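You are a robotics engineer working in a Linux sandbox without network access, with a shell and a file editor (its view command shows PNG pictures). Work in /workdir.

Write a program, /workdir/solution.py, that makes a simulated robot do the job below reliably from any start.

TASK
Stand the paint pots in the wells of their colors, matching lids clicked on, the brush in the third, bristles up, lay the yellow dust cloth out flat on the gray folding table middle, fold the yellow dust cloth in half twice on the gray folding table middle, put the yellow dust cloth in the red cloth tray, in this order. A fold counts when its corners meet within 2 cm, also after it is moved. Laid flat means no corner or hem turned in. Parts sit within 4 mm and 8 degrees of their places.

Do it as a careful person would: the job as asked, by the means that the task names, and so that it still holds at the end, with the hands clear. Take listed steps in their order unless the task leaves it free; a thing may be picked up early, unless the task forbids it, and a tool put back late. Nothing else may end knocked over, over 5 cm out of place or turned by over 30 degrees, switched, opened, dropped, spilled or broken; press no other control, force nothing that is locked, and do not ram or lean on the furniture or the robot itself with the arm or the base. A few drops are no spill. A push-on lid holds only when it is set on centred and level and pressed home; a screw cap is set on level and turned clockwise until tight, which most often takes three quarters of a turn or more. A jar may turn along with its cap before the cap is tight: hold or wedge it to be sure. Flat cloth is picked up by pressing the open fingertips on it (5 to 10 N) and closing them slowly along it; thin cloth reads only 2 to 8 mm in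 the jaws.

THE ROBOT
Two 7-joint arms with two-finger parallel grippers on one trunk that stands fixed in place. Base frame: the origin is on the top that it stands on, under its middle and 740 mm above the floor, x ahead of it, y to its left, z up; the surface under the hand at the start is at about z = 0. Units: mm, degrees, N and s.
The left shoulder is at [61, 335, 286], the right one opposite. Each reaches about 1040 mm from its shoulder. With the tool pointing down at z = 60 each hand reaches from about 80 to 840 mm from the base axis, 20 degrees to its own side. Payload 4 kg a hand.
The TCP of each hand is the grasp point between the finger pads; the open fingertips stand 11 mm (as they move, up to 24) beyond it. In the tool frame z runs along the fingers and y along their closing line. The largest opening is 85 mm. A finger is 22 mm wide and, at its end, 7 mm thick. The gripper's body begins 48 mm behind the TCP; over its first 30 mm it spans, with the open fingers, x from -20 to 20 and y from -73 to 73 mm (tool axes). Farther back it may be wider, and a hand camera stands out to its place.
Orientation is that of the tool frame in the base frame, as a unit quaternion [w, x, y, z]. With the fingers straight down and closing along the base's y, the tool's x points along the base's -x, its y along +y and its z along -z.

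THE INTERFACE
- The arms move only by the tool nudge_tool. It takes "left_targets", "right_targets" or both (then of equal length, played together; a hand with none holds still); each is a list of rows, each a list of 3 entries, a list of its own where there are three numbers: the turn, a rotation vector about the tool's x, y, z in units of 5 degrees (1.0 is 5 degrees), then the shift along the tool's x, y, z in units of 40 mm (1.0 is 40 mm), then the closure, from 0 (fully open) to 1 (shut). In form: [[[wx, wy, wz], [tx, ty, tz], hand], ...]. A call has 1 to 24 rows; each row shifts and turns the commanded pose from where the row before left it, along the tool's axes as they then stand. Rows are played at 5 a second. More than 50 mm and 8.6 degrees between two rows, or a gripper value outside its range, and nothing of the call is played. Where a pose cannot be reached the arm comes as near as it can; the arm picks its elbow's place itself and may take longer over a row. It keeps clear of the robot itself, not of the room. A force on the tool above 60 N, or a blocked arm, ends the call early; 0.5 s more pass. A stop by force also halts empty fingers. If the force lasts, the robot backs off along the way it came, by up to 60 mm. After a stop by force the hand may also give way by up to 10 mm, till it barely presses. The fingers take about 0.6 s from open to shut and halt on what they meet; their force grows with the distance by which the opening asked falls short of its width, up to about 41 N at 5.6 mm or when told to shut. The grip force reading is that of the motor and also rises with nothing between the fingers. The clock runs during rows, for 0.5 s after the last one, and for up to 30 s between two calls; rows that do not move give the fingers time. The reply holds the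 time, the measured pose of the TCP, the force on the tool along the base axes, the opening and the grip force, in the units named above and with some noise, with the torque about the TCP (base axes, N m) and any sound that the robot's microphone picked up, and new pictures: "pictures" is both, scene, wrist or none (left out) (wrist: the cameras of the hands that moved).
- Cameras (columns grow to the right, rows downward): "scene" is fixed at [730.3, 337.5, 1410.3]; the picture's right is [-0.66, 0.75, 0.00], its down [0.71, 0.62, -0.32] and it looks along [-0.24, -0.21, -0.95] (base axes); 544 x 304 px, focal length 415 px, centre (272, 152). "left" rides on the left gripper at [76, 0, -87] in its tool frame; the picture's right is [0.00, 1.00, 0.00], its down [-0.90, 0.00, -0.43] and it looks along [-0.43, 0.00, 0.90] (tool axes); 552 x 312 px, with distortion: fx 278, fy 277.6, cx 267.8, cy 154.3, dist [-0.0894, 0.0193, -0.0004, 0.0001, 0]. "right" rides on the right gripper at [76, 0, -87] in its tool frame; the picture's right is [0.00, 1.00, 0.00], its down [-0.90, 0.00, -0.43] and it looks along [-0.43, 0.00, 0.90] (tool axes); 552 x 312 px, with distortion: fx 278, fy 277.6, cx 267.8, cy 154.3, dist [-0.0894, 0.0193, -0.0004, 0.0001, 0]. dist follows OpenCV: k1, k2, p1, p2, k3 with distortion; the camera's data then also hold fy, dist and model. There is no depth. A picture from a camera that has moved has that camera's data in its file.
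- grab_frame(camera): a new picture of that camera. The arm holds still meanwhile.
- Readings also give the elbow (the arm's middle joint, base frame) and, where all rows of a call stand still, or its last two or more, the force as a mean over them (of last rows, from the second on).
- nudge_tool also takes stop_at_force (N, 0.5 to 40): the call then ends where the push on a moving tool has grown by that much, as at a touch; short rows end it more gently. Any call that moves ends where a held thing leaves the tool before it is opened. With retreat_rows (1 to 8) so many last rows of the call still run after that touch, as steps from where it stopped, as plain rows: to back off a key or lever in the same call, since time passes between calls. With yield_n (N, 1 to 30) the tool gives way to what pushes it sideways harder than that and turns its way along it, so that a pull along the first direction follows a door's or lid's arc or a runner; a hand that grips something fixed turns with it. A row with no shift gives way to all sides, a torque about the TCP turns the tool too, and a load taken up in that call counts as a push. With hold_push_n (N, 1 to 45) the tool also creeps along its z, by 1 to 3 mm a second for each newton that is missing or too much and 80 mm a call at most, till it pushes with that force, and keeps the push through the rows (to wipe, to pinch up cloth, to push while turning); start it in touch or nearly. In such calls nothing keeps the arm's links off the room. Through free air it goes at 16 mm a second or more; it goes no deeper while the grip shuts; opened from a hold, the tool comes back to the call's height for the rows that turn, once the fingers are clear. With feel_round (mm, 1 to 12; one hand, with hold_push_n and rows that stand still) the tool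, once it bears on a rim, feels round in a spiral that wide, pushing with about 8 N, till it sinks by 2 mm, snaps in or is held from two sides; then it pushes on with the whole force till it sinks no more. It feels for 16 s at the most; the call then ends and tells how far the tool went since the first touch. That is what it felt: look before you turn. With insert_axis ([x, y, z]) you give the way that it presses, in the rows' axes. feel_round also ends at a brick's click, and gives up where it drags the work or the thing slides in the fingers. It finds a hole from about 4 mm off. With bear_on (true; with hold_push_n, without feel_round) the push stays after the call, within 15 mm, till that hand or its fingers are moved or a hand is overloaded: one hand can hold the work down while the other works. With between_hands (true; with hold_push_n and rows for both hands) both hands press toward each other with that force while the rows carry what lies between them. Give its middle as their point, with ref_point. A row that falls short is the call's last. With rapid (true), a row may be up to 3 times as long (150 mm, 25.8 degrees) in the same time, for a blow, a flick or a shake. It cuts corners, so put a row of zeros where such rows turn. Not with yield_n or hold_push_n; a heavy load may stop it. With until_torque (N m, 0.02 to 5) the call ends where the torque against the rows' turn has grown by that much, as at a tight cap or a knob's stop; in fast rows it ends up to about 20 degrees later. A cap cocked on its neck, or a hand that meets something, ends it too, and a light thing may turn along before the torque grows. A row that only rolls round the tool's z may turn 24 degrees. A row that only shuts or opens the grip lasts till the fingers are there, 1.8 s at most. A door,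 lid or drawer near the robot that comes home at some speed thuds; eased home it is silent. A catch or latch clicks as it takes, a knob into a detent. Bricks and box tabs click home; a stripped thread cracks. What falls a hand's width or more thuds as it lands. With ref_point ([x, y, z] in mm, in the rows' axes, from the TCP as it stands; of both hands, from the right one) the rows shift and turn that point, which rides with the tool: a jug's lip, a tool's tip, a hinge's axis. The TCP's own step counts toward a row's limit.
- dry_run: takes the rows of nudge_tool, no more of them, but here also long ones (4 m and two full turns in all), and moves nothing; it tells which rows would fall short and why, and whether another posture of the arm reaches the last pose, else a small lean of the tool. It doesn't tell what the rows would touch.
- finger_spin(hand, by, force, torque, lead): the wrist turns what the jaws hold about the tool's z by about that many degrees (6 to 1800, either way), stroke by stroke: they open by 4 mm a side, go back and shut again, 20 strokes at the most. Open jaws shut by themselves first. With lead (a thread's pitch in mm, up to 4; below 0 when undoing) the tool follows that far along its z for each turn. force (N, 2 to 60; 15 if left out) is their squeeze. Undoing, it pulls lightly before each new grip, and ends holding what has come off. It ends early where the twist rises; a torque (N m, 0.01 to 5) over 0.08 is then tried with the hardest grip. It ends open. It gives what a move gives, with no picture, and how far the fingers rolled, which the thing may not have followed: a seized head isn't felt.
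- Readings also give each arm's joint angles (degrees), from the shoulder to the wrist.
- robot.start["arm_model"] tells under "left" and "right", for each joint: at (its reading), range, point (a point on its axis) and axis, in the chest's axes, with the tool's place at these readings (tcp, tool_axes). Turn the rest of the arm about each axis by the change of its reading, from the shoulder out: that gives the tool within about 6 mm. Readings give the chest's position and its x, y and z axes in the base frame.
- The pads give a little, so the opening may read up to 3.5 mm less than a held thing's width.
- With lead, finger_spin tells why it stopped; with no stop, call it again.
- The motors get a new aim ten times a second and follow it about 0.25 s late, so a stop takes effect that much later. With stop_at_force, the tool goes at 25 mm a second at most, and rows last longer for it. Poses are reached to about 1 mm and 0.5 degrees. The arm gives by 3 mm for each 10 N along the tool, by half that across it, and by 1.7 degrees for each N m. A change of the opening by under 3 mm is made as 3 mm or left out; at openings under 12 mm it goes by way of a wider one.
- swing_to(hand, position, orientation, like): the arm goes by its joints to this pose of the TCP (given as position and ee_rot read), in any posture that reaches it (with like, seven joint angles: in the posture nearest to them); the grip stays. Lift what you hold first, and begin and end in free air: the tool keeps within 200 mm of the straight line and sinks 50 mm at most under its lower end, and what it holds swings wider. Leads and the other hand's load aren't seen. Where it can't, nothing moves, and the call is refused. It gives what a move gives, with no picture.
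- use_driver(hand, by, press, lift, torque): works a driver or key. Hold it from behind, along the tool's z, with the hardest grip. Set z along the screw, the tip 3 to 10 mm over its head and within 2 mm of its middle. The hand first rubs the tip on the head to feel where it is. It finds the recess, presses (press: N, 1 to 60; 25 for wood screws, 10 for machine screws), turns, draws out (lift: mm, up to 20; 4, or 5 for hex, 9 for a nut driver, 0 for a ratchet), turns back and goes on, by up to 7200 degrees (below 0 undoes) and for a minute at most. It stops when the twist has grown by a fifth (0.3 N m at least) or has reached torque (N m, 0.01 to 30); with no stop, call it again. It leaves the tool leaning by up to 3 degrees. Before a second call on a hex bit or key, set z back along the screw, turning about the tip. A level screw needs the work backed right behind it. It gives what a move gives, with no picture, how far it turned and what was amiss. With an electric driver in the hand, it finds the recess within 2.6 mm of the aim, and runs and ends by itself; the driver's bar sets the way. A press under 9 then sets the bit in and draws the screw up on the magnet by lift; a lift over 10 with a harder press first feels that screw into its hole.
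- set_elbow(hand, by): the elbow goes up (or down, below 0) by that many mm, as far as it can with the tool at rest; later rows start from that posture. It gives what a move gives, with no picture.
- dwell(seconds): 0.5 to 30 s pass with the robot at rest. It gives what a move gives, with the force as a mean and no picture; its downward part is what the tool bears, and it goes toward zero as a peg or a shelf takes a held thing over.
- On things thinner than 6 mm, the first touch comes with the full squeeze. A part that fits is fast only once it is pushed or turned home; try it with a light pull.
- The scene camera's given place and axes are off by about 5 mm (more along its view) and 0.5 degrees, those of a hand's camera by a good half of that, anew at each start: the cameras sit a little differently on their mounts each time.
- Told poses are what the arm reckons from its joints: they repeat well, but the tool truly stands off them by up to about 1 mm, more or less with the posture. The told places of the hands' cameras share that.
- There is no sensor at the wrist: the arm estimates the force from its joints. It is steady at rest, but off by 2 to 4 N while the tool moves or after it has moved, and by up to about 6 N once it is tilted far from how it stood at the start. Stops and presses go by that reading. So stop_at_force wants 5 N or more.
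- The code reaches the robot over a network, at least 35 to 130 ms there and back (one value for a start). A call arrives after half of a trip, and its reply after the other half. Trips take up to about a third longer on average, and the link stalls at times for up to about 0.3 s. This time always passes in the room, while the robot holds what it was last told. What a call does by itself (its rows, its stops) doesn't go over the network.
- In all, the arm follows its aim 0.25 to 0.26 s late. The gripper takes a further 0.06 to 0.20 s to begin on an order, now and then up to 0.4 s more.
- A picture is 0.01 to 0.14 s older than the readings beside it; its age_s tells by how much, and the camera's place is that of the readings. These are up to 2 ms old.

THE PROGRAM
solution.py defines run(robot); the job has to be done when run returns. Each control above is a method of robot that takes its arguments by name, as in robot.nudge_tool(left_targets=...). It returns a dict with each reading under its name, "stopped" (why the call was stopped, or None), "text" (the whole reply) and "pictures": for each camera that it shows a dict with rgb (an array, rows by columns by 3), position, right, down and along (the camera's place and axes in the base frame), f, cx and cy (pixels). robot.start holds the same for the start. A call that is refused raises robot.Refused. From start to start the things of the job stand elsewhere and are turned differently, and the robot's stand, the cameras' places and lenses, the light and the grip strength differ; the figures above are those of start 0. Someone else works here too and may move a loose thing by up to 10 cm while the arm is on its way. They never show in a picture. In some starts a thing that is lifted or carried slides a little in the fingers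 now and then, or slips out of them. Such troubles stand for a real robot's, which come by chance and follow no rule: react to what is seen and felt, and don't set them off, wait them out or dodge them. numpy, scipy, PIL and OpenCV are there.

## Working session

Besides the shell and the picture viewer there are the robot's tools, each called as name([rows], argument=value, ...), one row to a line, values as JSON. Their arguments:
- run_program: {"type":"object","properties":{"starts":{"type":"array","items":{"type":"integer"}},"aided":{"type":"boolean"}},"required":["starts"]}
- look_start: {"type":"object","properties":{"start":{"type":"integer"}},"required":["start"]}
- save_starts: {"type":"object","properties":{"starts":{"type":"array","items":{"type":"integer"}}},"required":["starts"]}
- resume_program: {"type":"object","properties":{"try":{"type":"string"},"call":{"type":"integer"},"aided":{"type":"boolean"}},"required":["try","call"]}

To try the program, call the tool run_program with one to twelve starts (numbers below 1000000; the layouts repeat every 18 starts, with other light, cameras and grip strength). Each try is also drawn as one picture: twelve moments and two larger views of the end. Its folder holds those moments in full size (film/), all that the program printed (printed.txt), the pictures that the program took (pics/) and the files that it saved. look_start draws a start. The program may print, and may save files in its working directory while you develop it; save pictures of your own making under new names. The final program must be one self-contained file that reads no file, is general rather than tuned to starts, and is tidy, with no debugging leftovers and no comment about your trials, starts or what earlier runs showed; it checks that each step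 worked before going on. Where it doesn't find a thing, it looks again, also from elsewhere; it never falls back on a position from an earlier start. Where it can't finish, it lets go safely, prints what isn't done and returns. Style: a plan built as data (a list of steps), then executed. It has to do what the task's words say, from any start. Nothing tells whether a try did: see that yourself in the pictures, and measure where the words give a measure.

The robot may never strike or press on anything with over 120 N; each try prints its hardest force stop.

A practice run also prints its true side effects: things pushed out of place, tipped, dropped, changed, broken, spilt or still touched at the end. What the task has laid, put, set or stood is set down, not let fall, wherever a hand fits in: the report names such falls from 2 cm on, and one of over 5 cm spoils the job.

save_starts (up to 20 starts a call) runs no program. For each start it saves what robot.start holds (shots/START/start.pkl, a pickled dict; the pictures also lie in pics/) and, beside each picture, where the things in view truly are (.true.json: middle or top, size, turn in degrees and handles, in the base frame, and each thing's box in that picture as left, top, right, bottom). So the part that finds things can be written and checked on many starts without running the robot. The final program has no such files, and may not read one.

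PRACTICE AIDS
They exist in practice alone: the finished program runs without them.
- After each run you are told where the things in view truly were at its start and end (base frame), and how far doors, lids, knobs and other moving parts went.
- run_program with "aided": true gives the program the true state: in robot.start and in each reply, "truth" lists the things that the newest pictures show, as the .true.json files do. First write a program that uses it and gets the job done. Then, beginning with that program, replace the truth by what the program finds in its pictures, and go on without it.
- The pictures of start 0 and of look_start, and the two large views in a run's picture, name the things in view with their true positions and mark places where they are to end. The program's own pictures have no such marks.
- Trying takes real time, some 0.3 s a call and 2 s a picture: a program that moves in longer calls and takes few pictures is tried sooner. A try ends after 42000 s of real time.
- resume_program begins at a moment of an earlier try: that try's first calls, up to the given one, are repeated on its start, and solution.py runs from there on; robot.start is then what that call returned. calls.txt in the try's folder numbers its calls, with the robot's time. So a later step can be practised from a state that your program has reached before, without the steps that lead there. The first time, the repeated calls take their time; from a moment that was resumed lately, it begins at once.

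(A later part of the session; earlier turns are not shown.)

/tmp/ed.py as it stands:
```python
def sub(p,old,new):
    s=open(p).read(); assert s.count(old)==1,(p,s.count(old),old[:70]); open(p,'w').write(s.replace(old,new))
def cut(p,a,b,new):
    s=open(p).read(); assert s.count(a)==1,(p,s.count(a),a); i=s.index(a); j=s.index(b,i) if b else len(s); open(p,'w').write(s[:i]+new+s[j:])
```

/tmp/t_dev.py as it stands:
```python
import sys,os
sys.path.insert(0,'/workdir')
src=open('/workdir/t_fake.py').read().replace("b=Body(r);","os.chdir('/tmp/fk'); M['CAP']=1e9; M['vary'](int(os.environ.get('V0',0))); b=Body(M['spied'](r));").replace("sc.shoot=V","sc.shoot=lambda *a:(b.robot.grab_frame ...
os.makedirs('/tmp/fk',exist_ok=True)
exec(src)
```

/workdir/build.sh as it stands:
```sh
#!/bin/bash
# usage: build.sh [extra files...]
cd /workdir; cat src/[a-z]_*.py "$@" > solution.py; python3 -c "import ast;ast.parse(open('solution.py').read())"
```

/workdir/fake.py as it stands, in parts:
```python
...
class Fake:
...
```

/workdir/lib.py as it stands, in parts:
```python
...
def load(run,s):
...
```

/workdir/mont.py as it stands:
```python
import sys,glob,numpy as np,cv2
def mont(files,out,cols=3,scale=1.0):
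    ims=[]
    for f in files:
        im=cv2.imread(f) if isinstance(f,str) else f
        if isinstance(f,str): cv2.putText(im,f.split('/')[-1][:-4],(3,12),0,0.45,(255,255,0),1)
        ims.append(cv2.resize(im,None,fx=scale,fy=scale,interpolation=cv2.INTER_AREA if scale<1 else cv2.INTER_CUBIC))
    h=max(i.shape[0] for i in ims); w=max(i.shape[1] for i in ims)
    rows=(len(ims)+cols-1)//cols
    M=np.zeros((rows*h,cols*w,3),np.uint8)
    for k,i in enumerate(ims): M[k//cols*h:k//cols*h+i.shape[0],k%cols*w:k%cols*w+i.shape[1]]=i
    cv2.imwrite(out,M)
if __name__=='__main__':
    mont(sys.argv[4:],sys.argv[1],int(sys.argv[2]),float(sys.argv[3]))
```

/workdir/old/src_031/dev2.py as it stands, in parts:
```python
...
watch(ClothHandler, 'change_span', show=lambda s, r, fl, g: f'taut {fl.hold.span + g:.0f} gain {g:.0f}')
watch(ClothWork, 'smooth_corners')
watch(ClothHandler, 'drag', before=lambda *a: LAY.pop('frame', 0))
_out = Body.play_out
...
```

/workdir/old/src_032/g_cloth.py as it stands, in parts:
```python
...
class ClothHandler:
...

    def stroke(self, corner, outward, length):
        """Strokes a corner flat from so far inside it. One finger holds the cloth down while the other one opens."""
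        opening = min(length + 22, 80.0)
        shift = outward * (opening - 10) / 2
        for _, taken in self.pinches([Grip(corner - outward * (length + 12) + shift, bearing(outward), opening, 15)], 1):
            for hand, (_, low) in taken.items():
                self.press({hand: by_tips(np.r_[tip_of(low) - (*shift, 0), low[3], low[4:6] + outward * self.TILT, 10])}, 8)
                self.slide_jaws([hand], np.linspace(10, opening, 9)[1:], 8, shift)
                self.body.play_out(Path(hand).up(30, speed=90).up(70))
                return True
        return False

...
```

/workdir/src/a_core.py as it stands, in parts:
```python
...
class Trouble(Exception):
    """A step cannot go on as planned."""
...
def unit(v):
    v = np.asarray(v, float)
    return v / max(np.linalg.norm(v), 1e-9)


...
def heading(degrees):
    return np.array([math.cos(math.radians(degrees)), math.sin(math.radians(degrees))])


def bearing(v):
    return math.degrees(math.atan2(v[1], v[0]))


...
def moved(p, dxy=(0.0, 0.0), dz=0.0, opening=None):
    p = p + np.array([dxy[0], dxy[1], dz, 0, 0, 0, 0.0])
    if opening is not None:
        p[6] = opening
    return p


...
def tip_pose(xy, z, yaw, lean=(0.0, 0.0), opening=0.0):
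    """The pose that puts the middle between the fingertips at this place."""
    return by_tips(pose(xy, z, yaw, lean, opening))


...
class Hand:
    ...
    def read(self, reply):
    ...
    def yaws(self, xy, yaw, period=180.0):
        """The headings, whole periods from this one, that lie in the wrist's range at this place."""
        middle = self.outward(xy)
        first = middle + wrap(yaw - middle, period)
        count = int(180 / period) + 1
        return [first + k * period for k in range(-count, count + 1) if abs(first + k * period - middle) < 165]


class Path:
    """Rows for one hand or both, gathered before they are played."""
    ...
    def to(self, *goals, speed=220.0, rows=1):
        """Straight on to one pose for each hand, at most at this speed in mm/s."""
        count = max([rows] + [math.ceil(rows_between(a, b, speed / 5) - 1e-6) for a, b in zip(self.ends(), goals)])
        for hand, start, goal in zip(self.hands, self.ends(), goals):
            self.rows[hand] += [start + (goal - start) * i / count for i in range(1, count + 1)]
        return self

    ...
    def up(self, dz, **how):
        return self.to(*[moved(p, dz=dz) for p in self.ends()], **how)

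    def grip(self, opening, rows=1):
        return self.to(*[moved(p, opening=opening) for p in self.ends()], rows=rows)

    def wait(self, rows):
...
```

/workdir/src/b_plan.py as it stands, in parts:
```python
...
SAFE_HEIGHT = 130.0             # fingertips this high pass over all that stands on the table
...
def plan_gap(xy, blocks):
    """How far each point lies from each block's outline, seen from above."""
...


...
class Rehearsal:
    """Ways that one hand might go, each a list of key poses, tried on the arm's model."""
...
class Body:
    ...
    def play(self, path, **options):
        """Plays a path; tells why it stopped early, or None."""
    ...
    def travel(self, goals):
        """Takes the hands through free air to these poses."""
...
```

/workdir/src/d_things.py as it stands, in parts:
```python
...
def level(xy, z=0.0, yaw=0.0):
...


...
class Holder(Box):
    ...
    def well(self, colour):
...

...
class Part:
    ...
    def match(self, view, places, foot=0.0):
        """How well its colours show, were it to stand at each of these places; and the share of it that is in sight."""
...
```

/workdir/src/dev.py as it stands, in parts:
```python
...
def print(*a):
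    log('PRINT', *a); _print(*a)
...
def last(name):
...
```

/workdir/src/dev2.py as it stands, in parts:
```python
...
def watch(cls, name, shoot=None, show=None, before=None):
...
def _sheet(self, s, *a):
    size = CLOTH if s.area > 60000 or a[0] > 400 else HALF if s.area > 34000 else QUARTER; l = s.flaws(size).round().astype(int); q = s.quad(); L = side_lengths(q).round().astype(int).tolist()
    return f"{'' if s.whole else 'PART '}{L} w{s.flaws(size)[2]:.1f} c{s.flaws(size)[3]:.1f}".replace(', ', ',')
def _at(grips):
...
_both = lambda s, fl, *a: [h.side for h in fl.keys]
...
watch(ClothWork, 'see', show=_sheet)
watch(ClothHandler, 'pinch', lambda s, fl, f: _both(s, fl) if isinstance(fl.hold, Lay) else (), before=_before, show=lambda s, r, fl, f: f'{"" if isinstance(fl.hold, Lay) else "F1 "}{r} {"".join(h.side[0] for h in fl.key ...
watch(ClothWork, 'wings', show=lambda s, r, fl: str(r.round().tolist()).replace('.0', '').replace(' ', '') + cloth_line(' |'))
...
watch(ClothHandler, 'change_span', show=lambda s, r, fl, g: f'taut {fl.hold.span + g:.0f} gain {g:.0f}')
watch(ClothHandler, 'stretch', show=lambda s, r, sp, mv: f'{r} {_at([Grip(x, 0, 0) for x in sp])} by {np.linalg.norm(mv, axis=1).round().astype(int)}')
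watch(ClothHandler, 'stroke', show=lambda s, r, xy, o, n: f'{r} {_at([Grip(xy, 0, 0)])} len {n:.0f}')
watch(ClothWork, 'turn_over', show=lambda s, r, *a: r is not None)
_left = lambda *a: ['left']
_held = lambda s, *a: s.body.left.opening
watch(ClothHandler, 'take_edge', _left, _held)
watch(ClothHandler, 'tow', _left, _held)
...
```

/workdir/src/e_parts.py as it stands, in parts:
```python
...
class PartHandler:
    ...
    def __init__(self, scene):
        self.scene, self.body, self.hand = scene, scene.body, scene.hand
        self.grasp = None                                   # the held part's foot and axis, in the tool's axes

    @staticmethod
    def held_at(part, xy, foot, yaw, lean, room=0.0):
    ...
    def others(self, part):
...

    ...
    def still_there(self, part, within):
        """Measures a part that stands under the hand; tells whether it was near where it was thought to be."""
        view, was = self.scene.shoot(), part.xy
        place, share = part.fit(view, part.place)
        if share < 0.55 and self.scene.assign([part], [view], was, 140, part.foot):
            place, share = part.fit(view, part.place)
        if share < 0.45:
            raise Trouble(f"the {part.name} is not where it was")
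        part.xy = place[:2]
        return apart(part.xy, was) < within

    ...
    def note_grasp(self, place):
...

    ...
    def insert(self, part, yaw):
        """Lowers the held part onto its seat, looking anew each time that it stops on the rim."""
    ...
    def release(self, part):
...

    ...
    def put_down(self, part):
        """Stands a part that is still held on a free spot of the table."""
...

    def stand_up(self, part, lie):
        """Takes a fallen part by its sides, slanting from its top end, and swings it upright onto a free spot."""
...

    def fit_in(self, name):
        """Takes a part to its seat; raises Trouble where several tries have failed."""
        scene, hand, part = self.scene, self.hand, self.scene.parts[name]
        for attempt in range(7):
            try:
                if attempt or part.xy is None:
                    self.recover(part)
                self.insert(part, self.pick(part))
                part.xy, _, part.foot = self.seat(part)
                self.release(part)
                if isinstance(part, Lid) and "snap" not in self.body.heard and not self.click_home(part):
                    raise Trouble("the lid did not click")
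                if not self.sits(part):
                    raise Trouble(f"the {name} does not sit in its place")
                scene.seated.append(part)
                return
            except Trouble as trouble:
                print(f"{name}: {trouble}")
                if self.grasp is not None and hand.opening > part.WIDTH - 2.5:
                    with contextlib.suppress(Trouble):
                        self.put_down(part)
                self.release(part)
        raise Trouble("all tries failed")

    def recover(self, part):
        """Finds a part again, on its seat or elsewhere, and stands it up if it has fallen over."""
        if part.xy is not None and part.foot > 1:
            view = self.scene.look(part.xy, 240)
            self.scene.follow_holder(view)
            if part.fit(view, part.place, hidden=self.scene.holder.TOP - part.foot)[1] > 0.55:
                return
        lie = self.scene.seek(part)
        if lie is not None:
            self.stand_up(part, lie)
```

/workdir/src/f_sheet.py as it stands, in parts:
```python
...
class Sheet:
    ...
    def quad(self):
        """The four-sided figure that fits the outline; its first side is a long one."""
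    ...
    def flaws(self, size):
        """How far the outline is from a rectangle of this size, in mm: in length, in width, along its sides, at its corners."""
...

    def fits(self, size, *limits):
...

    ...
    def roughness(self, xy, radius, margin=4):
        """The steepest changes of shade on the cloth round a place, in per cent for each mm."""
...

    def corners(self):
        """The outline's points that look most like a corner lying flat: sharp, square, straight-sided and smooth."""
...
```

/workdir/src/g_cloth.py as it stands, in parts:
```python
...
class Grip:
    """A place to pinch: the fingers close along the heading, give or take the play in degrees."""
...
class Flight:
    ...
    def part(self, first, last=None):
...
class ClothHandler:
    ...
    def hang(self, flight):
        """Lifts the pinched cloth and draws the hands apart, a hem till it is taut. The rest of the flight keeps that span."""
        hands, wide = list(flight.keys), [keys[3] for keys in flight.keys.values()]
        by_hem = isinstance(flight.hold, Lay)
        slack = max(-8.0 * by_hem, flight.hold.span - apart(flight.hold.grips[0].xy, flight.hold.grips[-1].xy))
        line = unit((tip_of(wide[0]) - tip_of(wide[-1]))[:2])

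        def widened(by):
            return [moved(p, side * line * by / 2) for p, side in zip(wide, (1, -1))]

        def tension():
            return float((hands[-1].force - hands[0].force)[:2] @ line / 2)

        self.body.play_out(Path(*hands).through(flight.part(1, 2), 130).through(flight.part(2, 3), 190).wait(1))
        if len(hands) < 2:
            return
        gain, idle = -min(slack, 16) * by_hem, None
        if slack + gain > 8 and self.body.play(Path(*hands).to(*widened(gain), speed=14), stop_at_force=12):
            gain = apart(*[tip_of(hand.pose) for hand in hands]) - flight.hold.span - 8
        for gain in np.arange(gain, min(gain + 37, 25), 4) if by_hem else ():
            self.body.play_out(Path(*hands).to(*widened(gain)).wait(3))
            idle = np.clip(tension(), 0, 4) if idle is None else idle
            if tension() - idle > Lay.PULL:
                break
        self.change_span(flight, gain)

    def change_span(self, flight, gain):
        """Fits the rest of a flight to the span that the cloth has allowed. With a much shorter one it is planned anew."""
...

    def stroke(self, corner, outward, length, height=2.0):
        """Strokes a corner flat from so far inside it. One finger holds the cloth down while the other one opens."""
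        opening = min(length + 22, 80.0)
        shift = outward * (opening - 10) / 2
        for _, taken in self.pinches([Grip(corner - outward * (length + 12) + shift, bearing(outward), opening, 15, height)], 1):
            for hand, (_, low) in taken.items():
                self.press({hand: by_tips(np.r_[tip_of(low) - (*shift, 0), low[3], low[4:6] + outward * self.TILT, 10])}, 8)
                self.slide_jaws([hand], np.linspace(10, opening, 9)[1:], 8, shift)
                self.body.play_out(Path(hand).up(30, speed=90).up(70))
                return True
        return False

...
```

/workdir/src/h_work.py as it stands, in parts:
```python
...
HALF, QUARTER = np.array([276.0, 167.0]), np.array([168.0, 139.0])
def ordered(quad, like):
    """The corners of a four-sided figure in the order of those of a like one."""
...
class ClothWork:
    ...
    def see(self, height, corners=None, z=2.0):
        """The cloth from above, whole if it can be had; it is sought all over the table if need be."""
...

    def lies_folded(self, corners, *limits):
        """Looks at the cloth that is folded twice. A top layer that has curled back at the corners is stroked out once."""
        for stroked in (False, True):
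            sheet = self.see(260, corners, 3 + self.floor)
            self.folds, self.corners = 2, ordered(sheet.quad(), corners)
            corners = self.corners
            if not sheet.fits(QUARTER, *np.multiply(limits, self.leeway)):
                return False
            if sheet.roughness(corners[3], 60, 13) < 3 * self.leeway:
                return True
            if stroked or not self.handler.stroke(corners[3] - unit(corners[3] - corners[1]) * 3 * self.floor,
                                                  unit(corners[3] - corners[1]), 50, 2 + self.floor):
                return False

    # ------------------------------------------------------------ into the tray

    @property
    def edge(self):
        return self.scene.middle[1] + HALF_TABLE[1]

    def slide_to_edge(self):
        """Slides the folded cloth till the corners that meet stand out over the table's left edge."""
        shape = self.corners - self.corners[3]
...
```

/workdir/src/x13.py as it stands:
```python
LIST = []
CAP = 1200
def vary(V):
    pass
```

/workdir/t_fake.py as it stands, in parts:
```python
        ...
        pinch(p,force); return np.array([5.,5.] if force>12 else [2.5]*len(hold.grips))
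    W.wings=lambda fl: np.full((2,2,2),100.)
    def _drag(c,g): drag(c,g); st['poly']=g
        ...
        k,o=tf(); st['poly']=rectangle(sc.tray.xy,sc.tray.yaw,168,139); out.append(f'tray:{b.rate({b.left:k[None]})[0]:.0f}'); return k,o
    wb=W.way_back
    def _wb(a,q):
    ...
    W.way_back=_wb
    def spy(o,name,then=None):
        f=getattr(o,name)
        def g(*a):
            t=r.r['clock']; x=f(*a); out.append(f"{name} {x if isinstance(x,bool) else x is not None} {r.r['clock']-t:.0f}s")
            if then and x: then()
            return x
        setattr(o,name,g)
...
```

```bash
cd /workdir && cat > /tmp/t_ten.py <<'E'
import re,glob,numpy as np
for d in sorted(glob.glob('/workdir/runs/03[012]_start*')):
    L=open(d+'/log.txt').read().split('\n'); out=[]
    for i,l in enumerate(L):
        if re.match(r'\[[\d.]+\] play_out<_outed<glide',l) and L[i+2].startswith('     ') and '|' in L[i+2]:
            F=[np.array(L[i+k].split('| F')[1].split('|')[0].split(),float) for k in (1,2)]
            P=[np.array(L[i+k].split('|')[0].split()[1:4],float) for k in (1,2)]
            u=(P[0]-P[1])[:2]; u/=np.linalg.norm(u); t=(F[1]-F[0])[:2]@u/2
            if t>9: out.append(f"{l.split(']')[0][1:]}:{t:.0f}")
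    if out: print(d[-12:],*out)
E
python3 /tmp/t_ten.py
```

```text
030_start125 293.5:11
030_start126 386.4:10 566.1:11 573.4:9
030_start128 1122.6:10
030_start129 573.7:11 630.9:11
030_start130 478.3:10
030_start131 897.1:9
030_start135 601.5:12 679.5:10 1177.0:10
030_start137 1197.4:12
030_start139 829.7:11 834.9:14 887.6:10 892.0:10
031_start140 957.6:10 962.3:16 964.9:18
031_start141 516.9:11 521.0:20 523.6:23
031_start142 294.2:9 299.9:13 302.5:16 991.6:13 995.6:20 998.2:23 1121.9:16 1124.3:22 1126.9:26
031_start143 281.7:11 404.1:9
031_start145 624.4:10 626.8:10 689.6:13 692.1:18
031_start146 535.4:12 541.5:18 544.1:19 624.2:10 626.8:13
031_start147 337.9:10 865.3:9 867.9:10 989.7:10 992.1:10
031_start148 380.0:10 382.4:14 384.8:20 1186.4:10 1188.4:11
031_start149 931.7:15 933.9:15 936.1:14
031_start150 651.6:11 656.3:16 658.9:18 784.2:27 786.6:37 789.2:42 1172.6:10 1175.2:10
031_start151 229.1:11 232.9:13 235.6:16 289.0:20 294.5:24 297.1:24 427.9:11 430.4:10 501.3:10 504.5:13 507.1:13
032_start169 236.3:15 239.6:18 242.2:20 308.1:12 310.6:10
```

```bash
cd /workdir && sed -n '/^PRINT green lid: the green lid slipped/,$p' runs/032_start182/log.txt | head -24 | cut -c1-150; python3 - <<'E'
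from lib import *
S=load('032',182)
for n in (29,30,32):
    T=S[n]['truth']; print(n,S[n]['pose'].round(),{k:(np.round(v['centre']).tolist()) for k,v in T.items() if 'centre' in v and ('lid' in k or 'brush' in k or 'holder' in k)})
print(T['green pot lid'])
E
```

```text
PRINT green lid: the green lid slipped from the fingers
[136.3] release<fit_in<execute rows 3 real 3  
     l 457.1 175.3 108.9 -1.5 -0.0 -0.1 65.6 | err 0.3 0.0 0.0 0.0 | F -0.1 -0.2 0.4 | T -0.15 -0.05 -0.08 | q 22 30 2 107 -1 43 -18
[137.8] release<fit_in<execute rows 4 real 3  
     l 456.9 175.4 169.3 -1.5 0.0 -0.0 65.6 | err 0.1 0.1 0.4 -0.0 | F -0.5 -0.9 -0.3 | T 0.22 -0.07 -0.20 | q 22 25 2 102 -1 53 -19
[139.3] go<travel<look rows 4 real 4  
     l 425.9 181.8 218.7 -10.7 25.1 -4.8 85.2 | err -0.3 0.6 -0.1 0.3 | F 1.0 -1.3 -1.7 | T 0.11 -0.08 -0.17 | q 30 4 3 127 16 25 -29
[140.1] look<seek<recover rows 1 real 2  
     l 426.3 181.8 218.5 -10.7 25.0 -4.8 85.2 | err 0.1 0.6 -0.3 0.3 | F 1.2 -1.4 -1.6 | T 0.11 -0.11 -0.17 | q 30 4 3 127 16 25 -29
SHOT 29 look<seek<recover CLOTH [[250, 155, 1], [116, 188, 1], [115, 32, 1], [340, 14, 15]] open 0.36 top 57.0
[142.0] go<travel<pick rows 4 real 4  
     l 451.1 167.4 125.1 -23.5 0.1 -0.0 85.2 | err 0.4 -0.2 -0.5 -0.2 | F -0.4 -0.2 2.0 | T -0.10 0.14 -0.08 | q 20 29 -3 106 2 45 -1
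SHOT 30 still_there<pick<fit_in CLOTH [[250, 155, 1], [116, 188, 1], [115, 32, 1], [340, 14, 15]] open 0.36 top 57.0
PRINT green lid: the green lid is not where it was
[144.1] release<fit_in<execute rows 3 real 4  
     l 451.1 167.5 125.0 -23.5 0.1 -0.0 65.2 | err 0.4 -0.1 -0.6 -0.2 | F -0.2 0.2 1.3 | T -0.10 0.13 -0.08 | q 20 29 -3 106 2 45 -1
[145.5] release<fit_in<execute rows 4 real 3  
     l 450.9 167.9 186.0 -23.5 0.2 -0.0 65.2 | err 0.2 0.3 0.4 -0.2 | F 0.2 -0.1 -0.5 | T -0.05 0.02 0.02 | q 20 23 -4 102 2 55 -1
[147.1] go<travel<look rows 4 real 4  
     l 420.3 177.9 219.0 -11.4 25.2 -4.8 85.2 | err 0.1 0.1 0.2 -0.0 | F -0.4 -1.4 -1.2 | T 0.02 0.01 -0.02 | q 30 4 1 128 18 25 -32
[148.0] look<seek<recover rows 1 real 2  
     l 420.5 177.5 218.8 -11.3 25.2 -5.2 85.2 | err 0.3 -0.3 0.0 0.1 | F -0.9 -2.2 -0.6 | T 0.16 0.06 -0.07 | q 29 4 1 128 17 25 -31
SHOT 31 look<seek<recover CLOTH [[250, 155, 1], [116, 188, 1], [115, 32, 1], [340, 14, 15]] open 0.36 top 57.0
[150.1] go<travel<pick rows 5 real 4  
29 [426. 182. 218. -11.  25.  -5.  85.] {'stubby touch-up brush': [395.0, 141.0, 46.0], 'cream pot lid': [610.0, 125.0, 54.0], 'green pot lid': [452.0, 171.0, 18.0], 'pot holder': [551.0, 134.0, 11.0]}
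30 [451. 167. 125. -24.   0.  -0.  85.] {'stubby touch-up brush': [395.0, 141.0, 46.0], 'cream pot lid': [610.0, 125.0, 54.0], 'green pot lid': [452.0, 171.0, 18.0], 'pot holder': [551.0, 134.0, 11.0]}
32 [450. 171. 126. -23.  -7.   2.  85.] {'stubby touch-up brush': [395.0, 141.0, 46.0], 'cream pot lid': [610.0, 125.0, 54.0], 'green pot lid': [452.0, 171.0, 18.0], 'pot holder': [551.0, 134.0, 11.0]}
{'name': 'green pot lid', 'centre': [452.0, 171.0, 18.0], 'size': [51.0, 51.0, 13.0], 'yaw': 87.0, 'tilt': 32, 'foot_top_z': [-6.0, 43.0]}
```

```bash
cd /workdir && cat > /tmp/e2.py <<'E'
exec(open('/tmp/ed.py').read())
H,G,P='src/h_work.py','src/g_cloth.py','src/e_parts.py'
sub(P,'''        self.grasp = None                                   # the held part's foot and axis, in the tool's axes
''','''        self.grasp = None                                   # the held part's foot and axis, in the tool's axes
        self.doubts = 0                                     # how often in a row a part could not be measured
''')
sub(P,'''        if share < 0.45:
            raise Trouble(f"the {part.name} is not where it was")
''','''        self.doubts = self.doubts + 1 if share < 0.45 else 0
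        if self.doubts:
            raise Trouble(f"the {part.name} is not where it was")
''')
sub(P,'''    def fit_in(self, name):''','''    def dislodge(self, part):
        """Takes a part that leans on the holder or the tray by its sides, and sets it on a free spot."""
        body, hand, scene = self.body, self.hand, self.scene
        round_it = part.xy + 20 * np.array([heading(angle) for angle in range(0, 360, 10)])
        downhill = round_it[np.argmax(plan_gap(round_it, np.array(scene.holder.blocks + scene.tray.blocks)).min(1))] - part.xy
        options = list(itertools.product(hand.yaws(part.xy, bearing(downhill)), (0, -25, 25, -50, 50), (0, -12, 12)))
        lows = [tip_pose(part.xy + unit(downhill) * 3, max(9.0, part.GRIP), yaw + turn, heading(yaw + turn) * lean, part.WIDTH + 26)
                for yaw, turn, lean in options]
        costs = Rehearsal(hand, [[moved(low, dz=SAFE_HEIGHT), moved(low, dz=20)] for low in lows], [body.table] + self.others(part)).cost
        low = lows[np.argmin(costs + [(turn / 20) ** 2 + (lean / 10) ** 2 for _, turn, lean in options])]
        body.travel({hand: moved(low, dz=SAFE_HEIGHT)})
        body.play(Path(hand).to(moved(low, dz=part.HEIGHT + 25), speed=120))
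        if body.play(Path(hand).to(low, speed=25), stop_at_force=8):
            body.play(Path(hand).up(3))
        body.play(Path(hand).grip(part.WIDTH - part.SQUEEZE, 3).wait(2))
        self.note_grasp(level(part.xy))
        self.put_down(part)
        self.release(part)

    def fit_in(self, name):''')
sub(P,'''            self.stand_up(part, lie)
''','''            self.stand_up(part, lie)
        elif self.doubts >= 2:
            self.dislodge(part)
''')
sub(P,'for attempt in range(7):','for attempt in range(9):')
sub(G,'''                break
        self.change_span(flight, gain)
''','''                break
        self.change_span(flight, gain - 0.45 * max(0.0, tension() - 8))
''')
E
python3 /tmp/e2.py && ./build.sh && sed -n '/def hang/,/def glide/p' src/g_cloth.py; sed -n 1,60p src/b_plan.py | grep -n "def plan_gap" -A8; sed -n 60,150p src/b_plan.py
```

```text
    def hang(self, flight):
        """Lifts the pinched cloth and draws the hands apart, a hem till it is taut. The rest of the flight keeps that span."""
        hands, wide = list(flight.keys), [keys[3] for keys in flight.keys.values()]
        by_hem = isinstance(flight.hold, Lay)
        slack = max(-8.0 * by_hem, flight.hold.span - apart(flight.hold.grips[0].xy, flight.hold.grips[-1].xy))
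        line = unit((tip_of(wide[0]) - tip_of(wide[-1]))[:2])

        def widened(by):
            return [moved(p, side * line * by / 2) for p, side in zip(wide, (1, -1))]

        def tension():
            return float((hands[-1].force - hands[0].force)[:2] @ line / 2)

        self.body.play_out(Path(*hands).through(flight.part(1, 2), 130).through(flight.part(2, 3), 190).wait(1))
        if len(hands) < 2:
            return
        gain, idle = -min(slack, 16) * by_hem, None
        if slack + gain > 8 and self.body.play(Path(*hands).to(*widened(gain), speed=14), stop_at_force=12):
            gain = apart(*[tip_of(hand.pose) for hand in hands]) - flight.hold.span - 8
        for gain in np.arange(gain, min(gain + 37, 25), 4) if by_hem else ():
            self.body.play_out(Path(*hands).to(*widened(gain)).wait(3))
            idle = np.clip(tension(), 0, 4) if idle is None else idle
            if tension() - idle > Lay.PULL:
                break
        self.change_span(flight, gain - 0.45 * max(0.0, tension() - 8))

    def change_span(self, flight, gain):
        """Fits the rest of a flight to the span that the cloth has allowed. With a much shorter one it is planned anew."""
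        first, second = flight.part(3)
        lines = (first - second)[:, :2] / np.linalg.norm((first - second)[:, :2], axis=1, keepdims=True)
        first[:, :2] += lines * gain / 2
        second[:, :2] -= lines * gain / 2
        if gain < -14:
            taken = {hand: (flight.grips[hand], keys[0]) for hand, keys in flight.keys.items()}
            others = self.flights(dataclasses.replace(flight.hold, span=flight.hold.span + gain), [(0.0, taken)])
            if not others:
                raise Trouble("the cloth is held too short to be laid out")
            flight.keys, flight.course, flight.shape = others[0].keys, others[0].course, others[0].shape

    def glide(self, flight):
def table_top(left_edge):
    return block((-1e4, left_edge - 1e5), (1e4, left_edge - 1e5), 1e5, 0)


def plan_gap(xy, blocks):
    """How far each point lies from each block's outline, seen from above."""
    start, line = blocks[:, :2], blocks[:, 2:4] - blocks[:, :2]
    offset = np.asarray(xy)[..., None, :2] - start
    along = np.clip((offset * line).sum(-1) / np.maximum((line ** 2).sum(-1), 1e-9), 0, 1)
    return np.linalg.norm(offset - along[..., None] * line, axis=-1) - blocks[:, 4]


def block_gap(balls, radii, blocks):
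    if not len(blocks):
        return np.full(balls.shape[:-2], 1e3)
    blocks = np.array(blocks)
    side, above = plan_gap(balls, blocks), balls[..., 2, None] - blocks[:, 5]
    gap = np.hypot(np.maximum(side, 0), np.maximum(above, 0)) + np.minimum(np.maximum(side, above), 0)
    return (gap - radii[:, None]).min((-1, -2))


def squeeze(margin, hard, easy):
    """A cost that is nothing with an easy margin, 1 at the hard limit and forbidding beyond it."""
    short = np.maximum(easy - margin, 0) / (easy - hard)
    return np.where(margin < hard, FORBIDDEN * short, short ** 2)


def tightest(margins, hard, easy, leaving=False):
    """The cost of the least margin along the second axis. A way may leave a place that is too tight."""
    return squeeze(margins.min(1) + leaving * np.maximum(hard + 3 - margins[:, 0], 0), hard, easy)


LEANS = np.array([[(x, y) for y in range(-40, 41, 8)] for x in range(-32, 33, 8)], float)


def lean_strains(hand, tips, leans):
    """How hard it comes to the arm to have its fingertips at each place with each of that place's leans."""
    angle = np.radians(np.linalg.norm(leans, axis=-1, keepdims=True))
    back = np.concatenate([-np.radians(leans) * np.sinc(angle / np.pi), np.cos(angle)], -1)
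    arm = tips[:, None, None] + back * (WRIST_TO_TCP + 24) - hand.model.shoulder
    span, aside = np.linalg.norm(arm, axis=-1), np.linalg.norm(arm[..., :2], axis=-1)
    trunk = gap_between(tips[:, None, None, None] + back[..., None, :] * np.array([[110.0], [220.0], [330.0]]),
                        np.full(3, 52.0), TRUNK_BALLS[:9, :3], TRUNK_BALLS[:9, 3])
    return sum((np.maximum(short, 0) / scale) ** 2 for short, scale in (
        (280 - span, 14), (span - 695, 14), (190 - aside, 40), (35 - trunk, 12), (angle[..., 0] - 0.72, 0.03)))


def easy_leans(tips, wishes):
    """For each hand and place of its fingertips, a lean near the wished one that keeps the arm at ease.

    Hands that are near each other splay apart, and lean alike along the line between them."""
    first, last = (tips[hand][:, :2] for hand in (list(tips)[0], list(tips)[-1]))
    span = np.linalg.norm(last - first, axis=1)[:, None, None, None]
    line = np.where(span > 1, (last - first)[:, None, None] / np.maximum(span, 1), [1.0, 0.0])
    grid = LEANS[..., :1] * line + LEANS[..., 1:] * line[..., ::-1] * [-1, 1]
    costs, splays = {}, {}
    for hand, side in zip(tips, (1, -1)):
        splays[hand] = line * side * np.clip((160 - span) / 6, 0, 12) * (span > 1)
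        costs[hand] = lean_strains(hand, tips[hand], grid + splays[hand]) \
            + ((grid - wishes[:, None, None]) ** 2).sum(-1) / 15 ** 2
    shared = sum(cost.min(2, keepdims=True) for cost in costs.values())
    leans = {}
    for hand, cost in costs.items():
        cost = np.where(span[..., 0] < 200, cost - cost.min(2, keepdims=True) + shared, cost)
        weight = np.exp(-4 * (cost - cost.min((1, 2), keepdims=True)))[..., None]
        leans[hand] = (weight * grid).sum((1, 2)) / weight.sum((1, 2)) + splays[hand][:, 0, 0]
    return leans


class Rehearsal:
    """Ways that one hand might go, each a list of key poses, tried on the arm's model."""

    def __init__(self, hand, ways, blocks, steps=3, from_here=False):
        self.ways = np.array(ways)
        model, poses = hand.model, subdivided(self.ways, steps)
        q = np.tile(hand.joints, (len(ways), 1)) if from_here else model.upright(poses[:, 0])
        joints, points, misses = [], [], []
        for i in range(poses.shape[1]):
            q, at, miss = model.follow(q, poses[:, i], 6)
            joints.append(q), points.append(at), misses.append(miss)
        joints, points = np.degrees(np.stack(joints, 1)), np.stack(points, 1)
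        self.swivel = swivel(points)
        balls = arm_balls(model, *[subdivided(rows, 4 if from_here else 1) for rows in (poses, points)])
        self.balls, hand_only = balls[:, :, COARSE], (balls[:, :, OUTER], BALL_RADII[OUTER])
        self.trunk_gap = gap_between(self.balls, DRIFT_RADII, TRUNK_BALLS[:, :3], TRUNK_BALLS[:, 3])
        own, palm = len(BALL_RADII) - len(COLUMN_HEIGHTS) - 1, len(FINGER_BALLS)
        cost = functools.partial(tightest, leaving=from_here)
        self.parts = {
            "reach": squeeze(-np.max(misses, 0), -6.0, -2.0),
            "joints": cost(np.minimum(joints - model.limits[:, 0], model.limits[:, 1] - joints),
                           np.array([8, 8, 8, 2.5, 8, 3, 7]), np.array([40, 30, 60, 14, 50, 15, 35])).sum(1),
```

```bash
cd /workdir && cat > /tmp/e3.py <<'E'
exec(open('/tmp/ed.py').read())
H,G,P='src/h_work.py','src/g_cloth.py','src/e_parts.py'
cut(H,'    def lies_folded(','    # ------------------------------------------------------------ into the tray','''    def lies_folded(self, corners, *limits):
        """Looks at the cloth that is folded twice: its outline must be true, and its top smooth where the corners meet."""
        sheet = self.see(260, corners, 3 + self.floor)
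        self.folds, self.corners = 2, ordered(sheet.quad(), corners)
        return sheet.fits(QUARTER, *np.multiply(limits, self.leeway)) and sheet.roughness(self.corners[3], 60, 13) < 2.9 * self.leeway

''')
sub(G,'def stroke(self, corner, outward, length, height=2.0):','def stroke(self, corner, outward, length):')
sub(G,'bearing(outward), opening, 15, height)], 1)','bearing(outward), opening, 15)], 1)')
# dev hooks
s=open('old/src_031/dev2.py').read()
s=s.replace("watch(ClothWork, 'smooth_corners')\n","""watch(ClothHandler, 'stretch', show=lambda s, r, sp, mv: f'{r} {_at([Grip(x, 0, 0) for x in sp])} by {np.linalg.norm(mv, axis=1).round().astype(int)}')
watch(ClothHandler, 'stroke', show=lambda s, r, xy, o, n: f'{r} {_at([Grip(xy, 0, 0)])} len {n:.0f}')
watch(ClothWork, 'turn_over', show=lambda s, r, *a: r is not None, before=lambda *a: log('EV turn_over begins'))
watch(ClothHandler, 'take_edge', lambda *a: ['left'], lambda s, r, *a: f'{r} {s.body.left.opening}')
watch(PartHandler, 'dislodge')
""")
s=s.replace("""    return f"{'' if s.whole else 'PART '}{L} w{s.flaws(size)[2]:.1f} c{s.flaws(size)[3]:.1f}".replace(', ', ',')""",
"""    c = last('yellow dust cloth'); rough = ''
    if size is QUARTER and c: rough = f" r{s.roughness(q[np.argmin(np.linalg.norm(q - np.mean(c['own_corners'], 0)[:2], axis=1))], 60, 13):.1f}"
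    return f"{'' if s.whole else 'PART '}{L} w{s.flaws(size)[2]:.1f} c{s.flaws(size)[3]:.1f}{rough}".replace(', ', ',')""")
s=s.replace("lambda s, fl, f: _both(s, fl) if isinstance(fl.hold, Lay) else ()","lambda s, fl, f: _both(s, fl) if isinstance(fl.hold, Lay) or f > 12 else ()")
open('src/dev2.py','w').write(s)
t=open('t_fake.py').read()
i=t.index("    wb=W.way_back"); j=t.index("    def spy(")
t=t[:i]+t[j:]
t=t.replace("np.full((2,2,2),100.)","np.full((2,2),100.)")
open('t_fake.py','w').write(t)
E
python3 /tmp/e3.py && ./build.sh && (timeout 500 python3 t_fake.py 0 2 4 6 8 10 12 14 16 > /tmp/a.txt 2>&1 & timeout 500 python3 t_fake.py 1 3 5 7 9 11 13 15 17 > /tmp/b.txt 2>&1; wait; cat /tmp/a.txt /tmp/b.txt | cut -c1-330)
```

```text
0  [200 100] 240 s | 2c s243 2@25 3@34: 9 at [230 100] c-45 o0.03 6s | fold: 6 at [240  70] c-15 o0.00 10s | fold: 3 at [220  40] c45 o0.00 3s | tray:1
2  [150 100] 271 s | 2c s243 2@33 3@27: 21 at [210 100] c-45 o0.07 5s | 2c s243: 14 at [230 100] c-60 o0.10 5s | fold: 9 at [230  70] c-15 o0.00 5s | fold: 5 at [190  40] c30 o0.00 3s | tray:1
4  [200 150] 323 s | 2c s191 2@34 3@72: 12 at [250 120] c-45 o0.06 5s | fold: 17 at [210 120] c-60 o0.00 12s | 2c s239: 18 at [290  60] c90 o0.26 6s | turn_over True 70s | fold: 16 at [260 120] c-90 o0.00 5s | fold: 5 at [220 120] c0 o0.00 2s | tray:1
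6  [200 150] 246 s | 2c s243 2@32 3@31: 9 at [230 120] c-45 o0.05 7s | fold: 9 at [260 150] c-30 o0.00 16s | fold: 5 at [240  90] c45 o0.00 6s | SWING | tray:2
8  [200 100] 238 s | 2c s243 2@33 3@34: 10 at [230 100] c-45 o0.03 5s | fold: 6 at [240  70] c-15 o0.00 9s | fold: 3 at [220  40] c45 o0.00 3s | tray:1
10  [250 100] 236 s | 2c s243 2@33 3@34: 5 at [270 100] c-45 o0.02 5s | fold: 5 at [290  40] c0 o0.00 10s | fold: 3 at [270  70] c60 o0.00 2s | tray:2
12  [250 100] 235 s | 2c s243 2@33 3@34: 5 at [270 100] c-45 o0.02 5s | fold: 5 at [290  40] c0 o0.00 9s | fold: 3 at [270  70] c60 o0.00 3s | tray:1
14 (true) [200 100] 234 s | 2c s243: 16 at [230  70] c-60 o0.04 5s | fold: 9 at [240  70] c-15 o0.00 10s | fold: 3 at [220  40] c45 o0.00 3s | tray:2
16  [200 100] 244 s | 2c s243 2@34 3@22: 10 at [230 130] c-45 o0.05 4s | fold: 6 at [240  70] c-15 o0.00 8s | fold: 3 at [220  40] c45 o0.00 2s | tray:1
1  [200 100] 238 s | 2c s243 2@33 3@35: 11 at [230 130] c-45 o0.05 5s | fold: 6 at [240  70] c-15 o0.00 10s | fold: 3 at [220  40] c45 o0.00 3s | tray:2
3  [250  50] 305 s | 2c s191 0@57 1@38: 12 at [230 -40] c60 o0.15 6s | fold: 13 at [290  80] c135 o0.02 5s | 2c s300: 11 at [270  80] c-45 o0.04 5s | turn_over True 57s | fold: 10 at [230  80] c45 o0.00 7s | fold: 5 at [250  50] c60 o0.00 3s | tray:1
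5  [250  50] 310 s | 2c s191 2@36 3@32: 10 at [270  50] c-60 o0.01 4s | fold: 4 at [270  50] c-75 o0.00 7s | 2c s239: 5 at [290  20] c60 o0.05 6s | turn_over True 64s | fold: 9 at [270  50] c30 o0.00 6s | fold: 4 at [250  50] c60 o0.00 3s | tray:2
7  [200 150] 251 s | 2c s304 3@35 1@34: 22 at [270 120] c135 o0.11 25s | fold: 19 at [240 150] c45 o0.00 8s | fold: 10 at [220 150] c-105 o0.00 5s | tray:0
9  [150  50] 238 s | 2c s243 2@32 3@33: 21 at [250  20] c-90 o0.14 8s | fold: 9 at [230  80] c-15 o0.00 5s | fold: 3 at [230  50] c45 o0.00 2s | tray:2
11  [250 150] 246 s | 2c s243 2@33 3@35: 11 at [250 150] c-30 o0.01 7s | fold: 9 at [270 150] c-30 o0.00 10s | fold: 5 at [210  90] c45 o0.00 4s | SWING | tray:1
13  [250  50] 302 s | 2c s191 2@58 3@32: 5 at [250  50] c-60 o0.01 8s | fold: 7 at [270  50] c-75 o0.00 6s | 2c s239: 5 at [290  20] c60 o0.05 5s | turn_over True 68s | fold: 10 at [250  50] c30 o0.00 5s | fold: 4 at [250  50] c60 o0.00 2s | tray:2
15  [200 150] 231 s | 2c s243 2@36 3@32: 16 at [210 120] c-45 o0.04 4s | fold: 10 at [280 180] c-15 o0.00 6s | fold: 3 at [240  90] c45 o0.00 4s | tray:1
17 (true) [250 100] 220 s | 2c s243: 15 at [330 100] c-120 o0.10 5s | fold: 9 at [270 100] c-90 o0.00 4s | fold: 4 at [250 100] c15 o0.00 2s | tray:2
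```

```bash
cd /workdir && (SEQ=t timeout 280 python3 t_fake.py 0 5 > /tmp/a.txt 2>&1 & (SEQ=l LAYS=2 SLACK=1 timeout 200 python3 t_fake.py 8; SEQ=l SLACK=1 timeout 200 python3 t_fake.py 9; SEQ=q timeout 200 python3 t_fake.py 11) > /tmp/b.txt 2>&1; wait; cat /tmp/a.txt /tmp/b.txt | cut -c1-600); sed -i 's/^CAP = .*/CAP = 1100/' src/x13.py; ./build.sh src/dev.py src/x13.py src/dev2.py; rm -f /tmp/fk/log.txt; timeout 200 python3 /tmp/t_dev.py 4 | cut -c1-300; grep -E "^(EV|CRASH|PRINT)" /tmp/fk/log.txt | cut -c1-120 | tail -22; cat > /tmp/t_dis.py <<'E'
import sys,os; sys.path.insert(0,'/workdir'); os.chdir('/workdir')
import lib,numpy as np,glob
from fake import Fake
M={}; exec(''.join(open(f).read() for f in sorted(glob.glob('src/[a-z]_*.py'))),M)
r=Fake(2,M); b=M['Body'](r); sc=M['Scene'](b); sc.holder.xy=np.array([551.,134]); sc.middle=np.array([150.,100]); b.table=M['table_top'](550); sc.tray.xy=np.array([560.,-60]); sc.tray.yaw=10
for p in sc.parts.values(): p.xy=sc.holder.well(p.colour); p.foot=47 if 'lid' in p.name else 5
sc.parts['brush'].xy=np.array([395.,141]); sc.parts['brush'].foot=0; lid=sc.parts['green lid']; lid.xy=np.array([451.,167]); lid.foot=0
H=M['PartHandler'](sc); play=b.play
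def pl(p,**o): x=play(p,**o); print(np.round(M['tip_of'](b.left.aim)),np.round(b.left.aim[3:]),o,x); return x
b.play=pl; H.dislodge(lid); print(lid.xy)
E
python3 /tmp/t_dis.py
```

```text
0  [200 100] 287 s | 2c s243 2@25 3@34: 9 at [230 100] c-45 o0.03 6s | fold: 6 at [240  70] c-15 o0.00 9s | fold: 3 at [220  40] c45 o0.00 2s | tray:1 | 1c s0: 0 at [280 100] c60 o0.09 5s | 2c s243: 8 at [230 100] c-45 o0.03 5s
5  [250  50] 358 s | 2c s191 2@36 3@32: 10 at [270  50] c-60 o0.01 4s | fold: 4 at [270  50] c-75 o0.00 5s | 2c s239: 5 at [290  20] c60 o0.05 5s | turn_over True 64s | fold: 9 at [270  50] c30 o0.00 5s | fold: 4 at [250  50] c60 o0.00 2s | tray:2 | 1c s0: 0 at [280  50] c105 o0.03 5s | 2c s243: 5 at [270  50] c-60 o0.01 10s
8  [200 100] 160 s | 2c s243 2@33 3@34: 10 at [230 100] c-45 o0.03 5s | fold: 20 at [250 100] c-60 o0.02 4s | 2c s239: 13 at [270  40] c90 o0.11 5s | turn_over True 72s | stretch False 0s | stretch False 0s | stretch False 0s | stretch True 9s
9  [150  50] 86 s | 2c s243 2@32 3@33: 21 at [250  20] c-90 o0.14 7s | stretch False 0s | stretch False 0s | stretch False 0s | stretch True 12s
11  [250 150] 219 s | 2c s243 2@33 3@35: 11 at [250 150] c-30 o0.01 7s | fold: 9 at [270 150] c-30 o0.00 11s | fold: 5 at [210  90] c45 o0.00 4s | 1c s0: 0 at [260 150] c90 o0.00 3s | 2c s243: 11 at [270 180] c-30 o0.03 8s
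4  [200 150] 323 s | 2c s191 2@34 3@72: 12 at [250 120] c-45 o0.06 4s | fold: 17 at [210 120] c-60 o0.00 13s | 2c s239: 18 at [290  60] c90 o0.26 6s | turn_over True 70s | fold: 16 at [260 120] c-90 o0.00 6s | fold: 5 at [220 120] c0 o0.00 3s | tray:1
EV 107 see [276,245,276,245] w0.1 c1.0 | n7 open 0.31 top 66 z [1,1,2,1] 03:121 12:154 01:118 23:215 02:208 13:212
EV 119 pinch [3.5 3.5] lr o40 0@49 2@86 span 239 cost 18 at [290  60] c90 | n9 open 0.31 top 66 z [1,1,2,1] 03:121 12:15
EV 129 change_span taut 263 gain 24 
EV 140 glide [3.5, 3.5] | n10 open 0.31 top 66 z [1,1,2,1] 03:121 12:154 01:118 23:215 02:208 13:212
EV 147 turn_over True 
EV 156 see [332,272,332,272] w0.0 c0.9 | n11 open 0.31 top 66 z [1,1,2,1] 03:121 12:154 01:118 23:215 02:208 13:212
EV 164 pinch F1 [3.5 3.5] lr o46  span 242 cost 16 at [260 120] c-90 
EV 166 change_span taut 242 gain 0 
EV 172 glide [3.5, 3.5] | n12 open 0.31 top 66 z [1,1,2,1] 03:121 12:154 01:118 23:215 02:208 13:212
EV 184 see [276,166,276,166] w0.0 c0.9 | n13 open 0.31 top 66 z [1,1,2,1] 03:121 12:154 01:118 23:215 02:208 13:212
EV 225 see [275,166,275,166] w0.0 c0.9 | n14 open 0.31 top 66 z [1,1,2,1] 03:121 12:154 01:118 23:215 02:208 13:212
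EV 239 pinch F2 [3.5 3.5] lr o85  span 114 cost 5 at [220 120] c0 | n16 open 0.31 top 66 z [1,1,2,1] 03:121 12:154 01:11
EV 241 change_span taut 114 gain 0 
EV 245 glide [3.5, 3.5] | n17 open 0.31 top 66 z [1,1,2,1] 03:121 12:154 01:118 23:215 02:208 13:212
EV 255 see [166,136,166,136] w0.0 c0.9 r0.0 | n18 open 0.31 top 66 z [1,1,2,1] 03:121 12:154 01:118 23:215 02:208 13:212
EV 273 drag  
EV 277 see [166,137,166,137] w0.2 c1.0 r0.0 | n20 open 0.31 top 66 z [1,1,2,1] 03:121 12:154 01:118 23:215 02:208 13:212
EV 285 drag  
EV 288 see [166,137,166,137] w0.2 c1.0 r0.0 | n21 open 0.31 top 66 z [1,1,2,1] 03:121 12:154 01:118 23:215 02:208 13:212
EV 295 take_edge True 3.5 | n22 open 0.31 top 66 z [1,1,2,1] 03:121 12:154 01:118 23:215 02:208 13:212
EV stow [3.5]  | n23 open 0.31 top 66 z [1,1,2,1] 03:121 12:154 01:118 23:215 02:208 13:212
EV 323 see [168,139,168,139] w0.0 c0.9 r0.0 | n24 open 0.31 top 66 z [1,1,2,1] 03:121 12:154 01:118 23:215 02:208 13:212
[448. 168. 139.] [-30.   0.   0.  77.] {} None
[448. 168.  47.] [-30.   0.   0.  77.] {} None
[448. 168.   9.] [-30.   0.   0.  77.] {'stop_at_force': 8} None
[448. 168.   1.] [-30.   0.   0.  44.] {} None
[348. 256.  31.] [-30.  -0.  -0.  44.] {} NoneTraceback (most recent call last):
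  File "/tmp/t_dis.py", line 10, in <module>
    b.play=pl; H.dislodge(lid); print(lid.xy)
               ~~~~~~~~~~^^^^^
  File "<string>", line 1579, in dislodge
  File "<string>", line 1529, in put_down
  File "<string>", line 1445, in carry
  File "<string>", line 1450, in move
Trouble: the green lid slipped from the fingers
```

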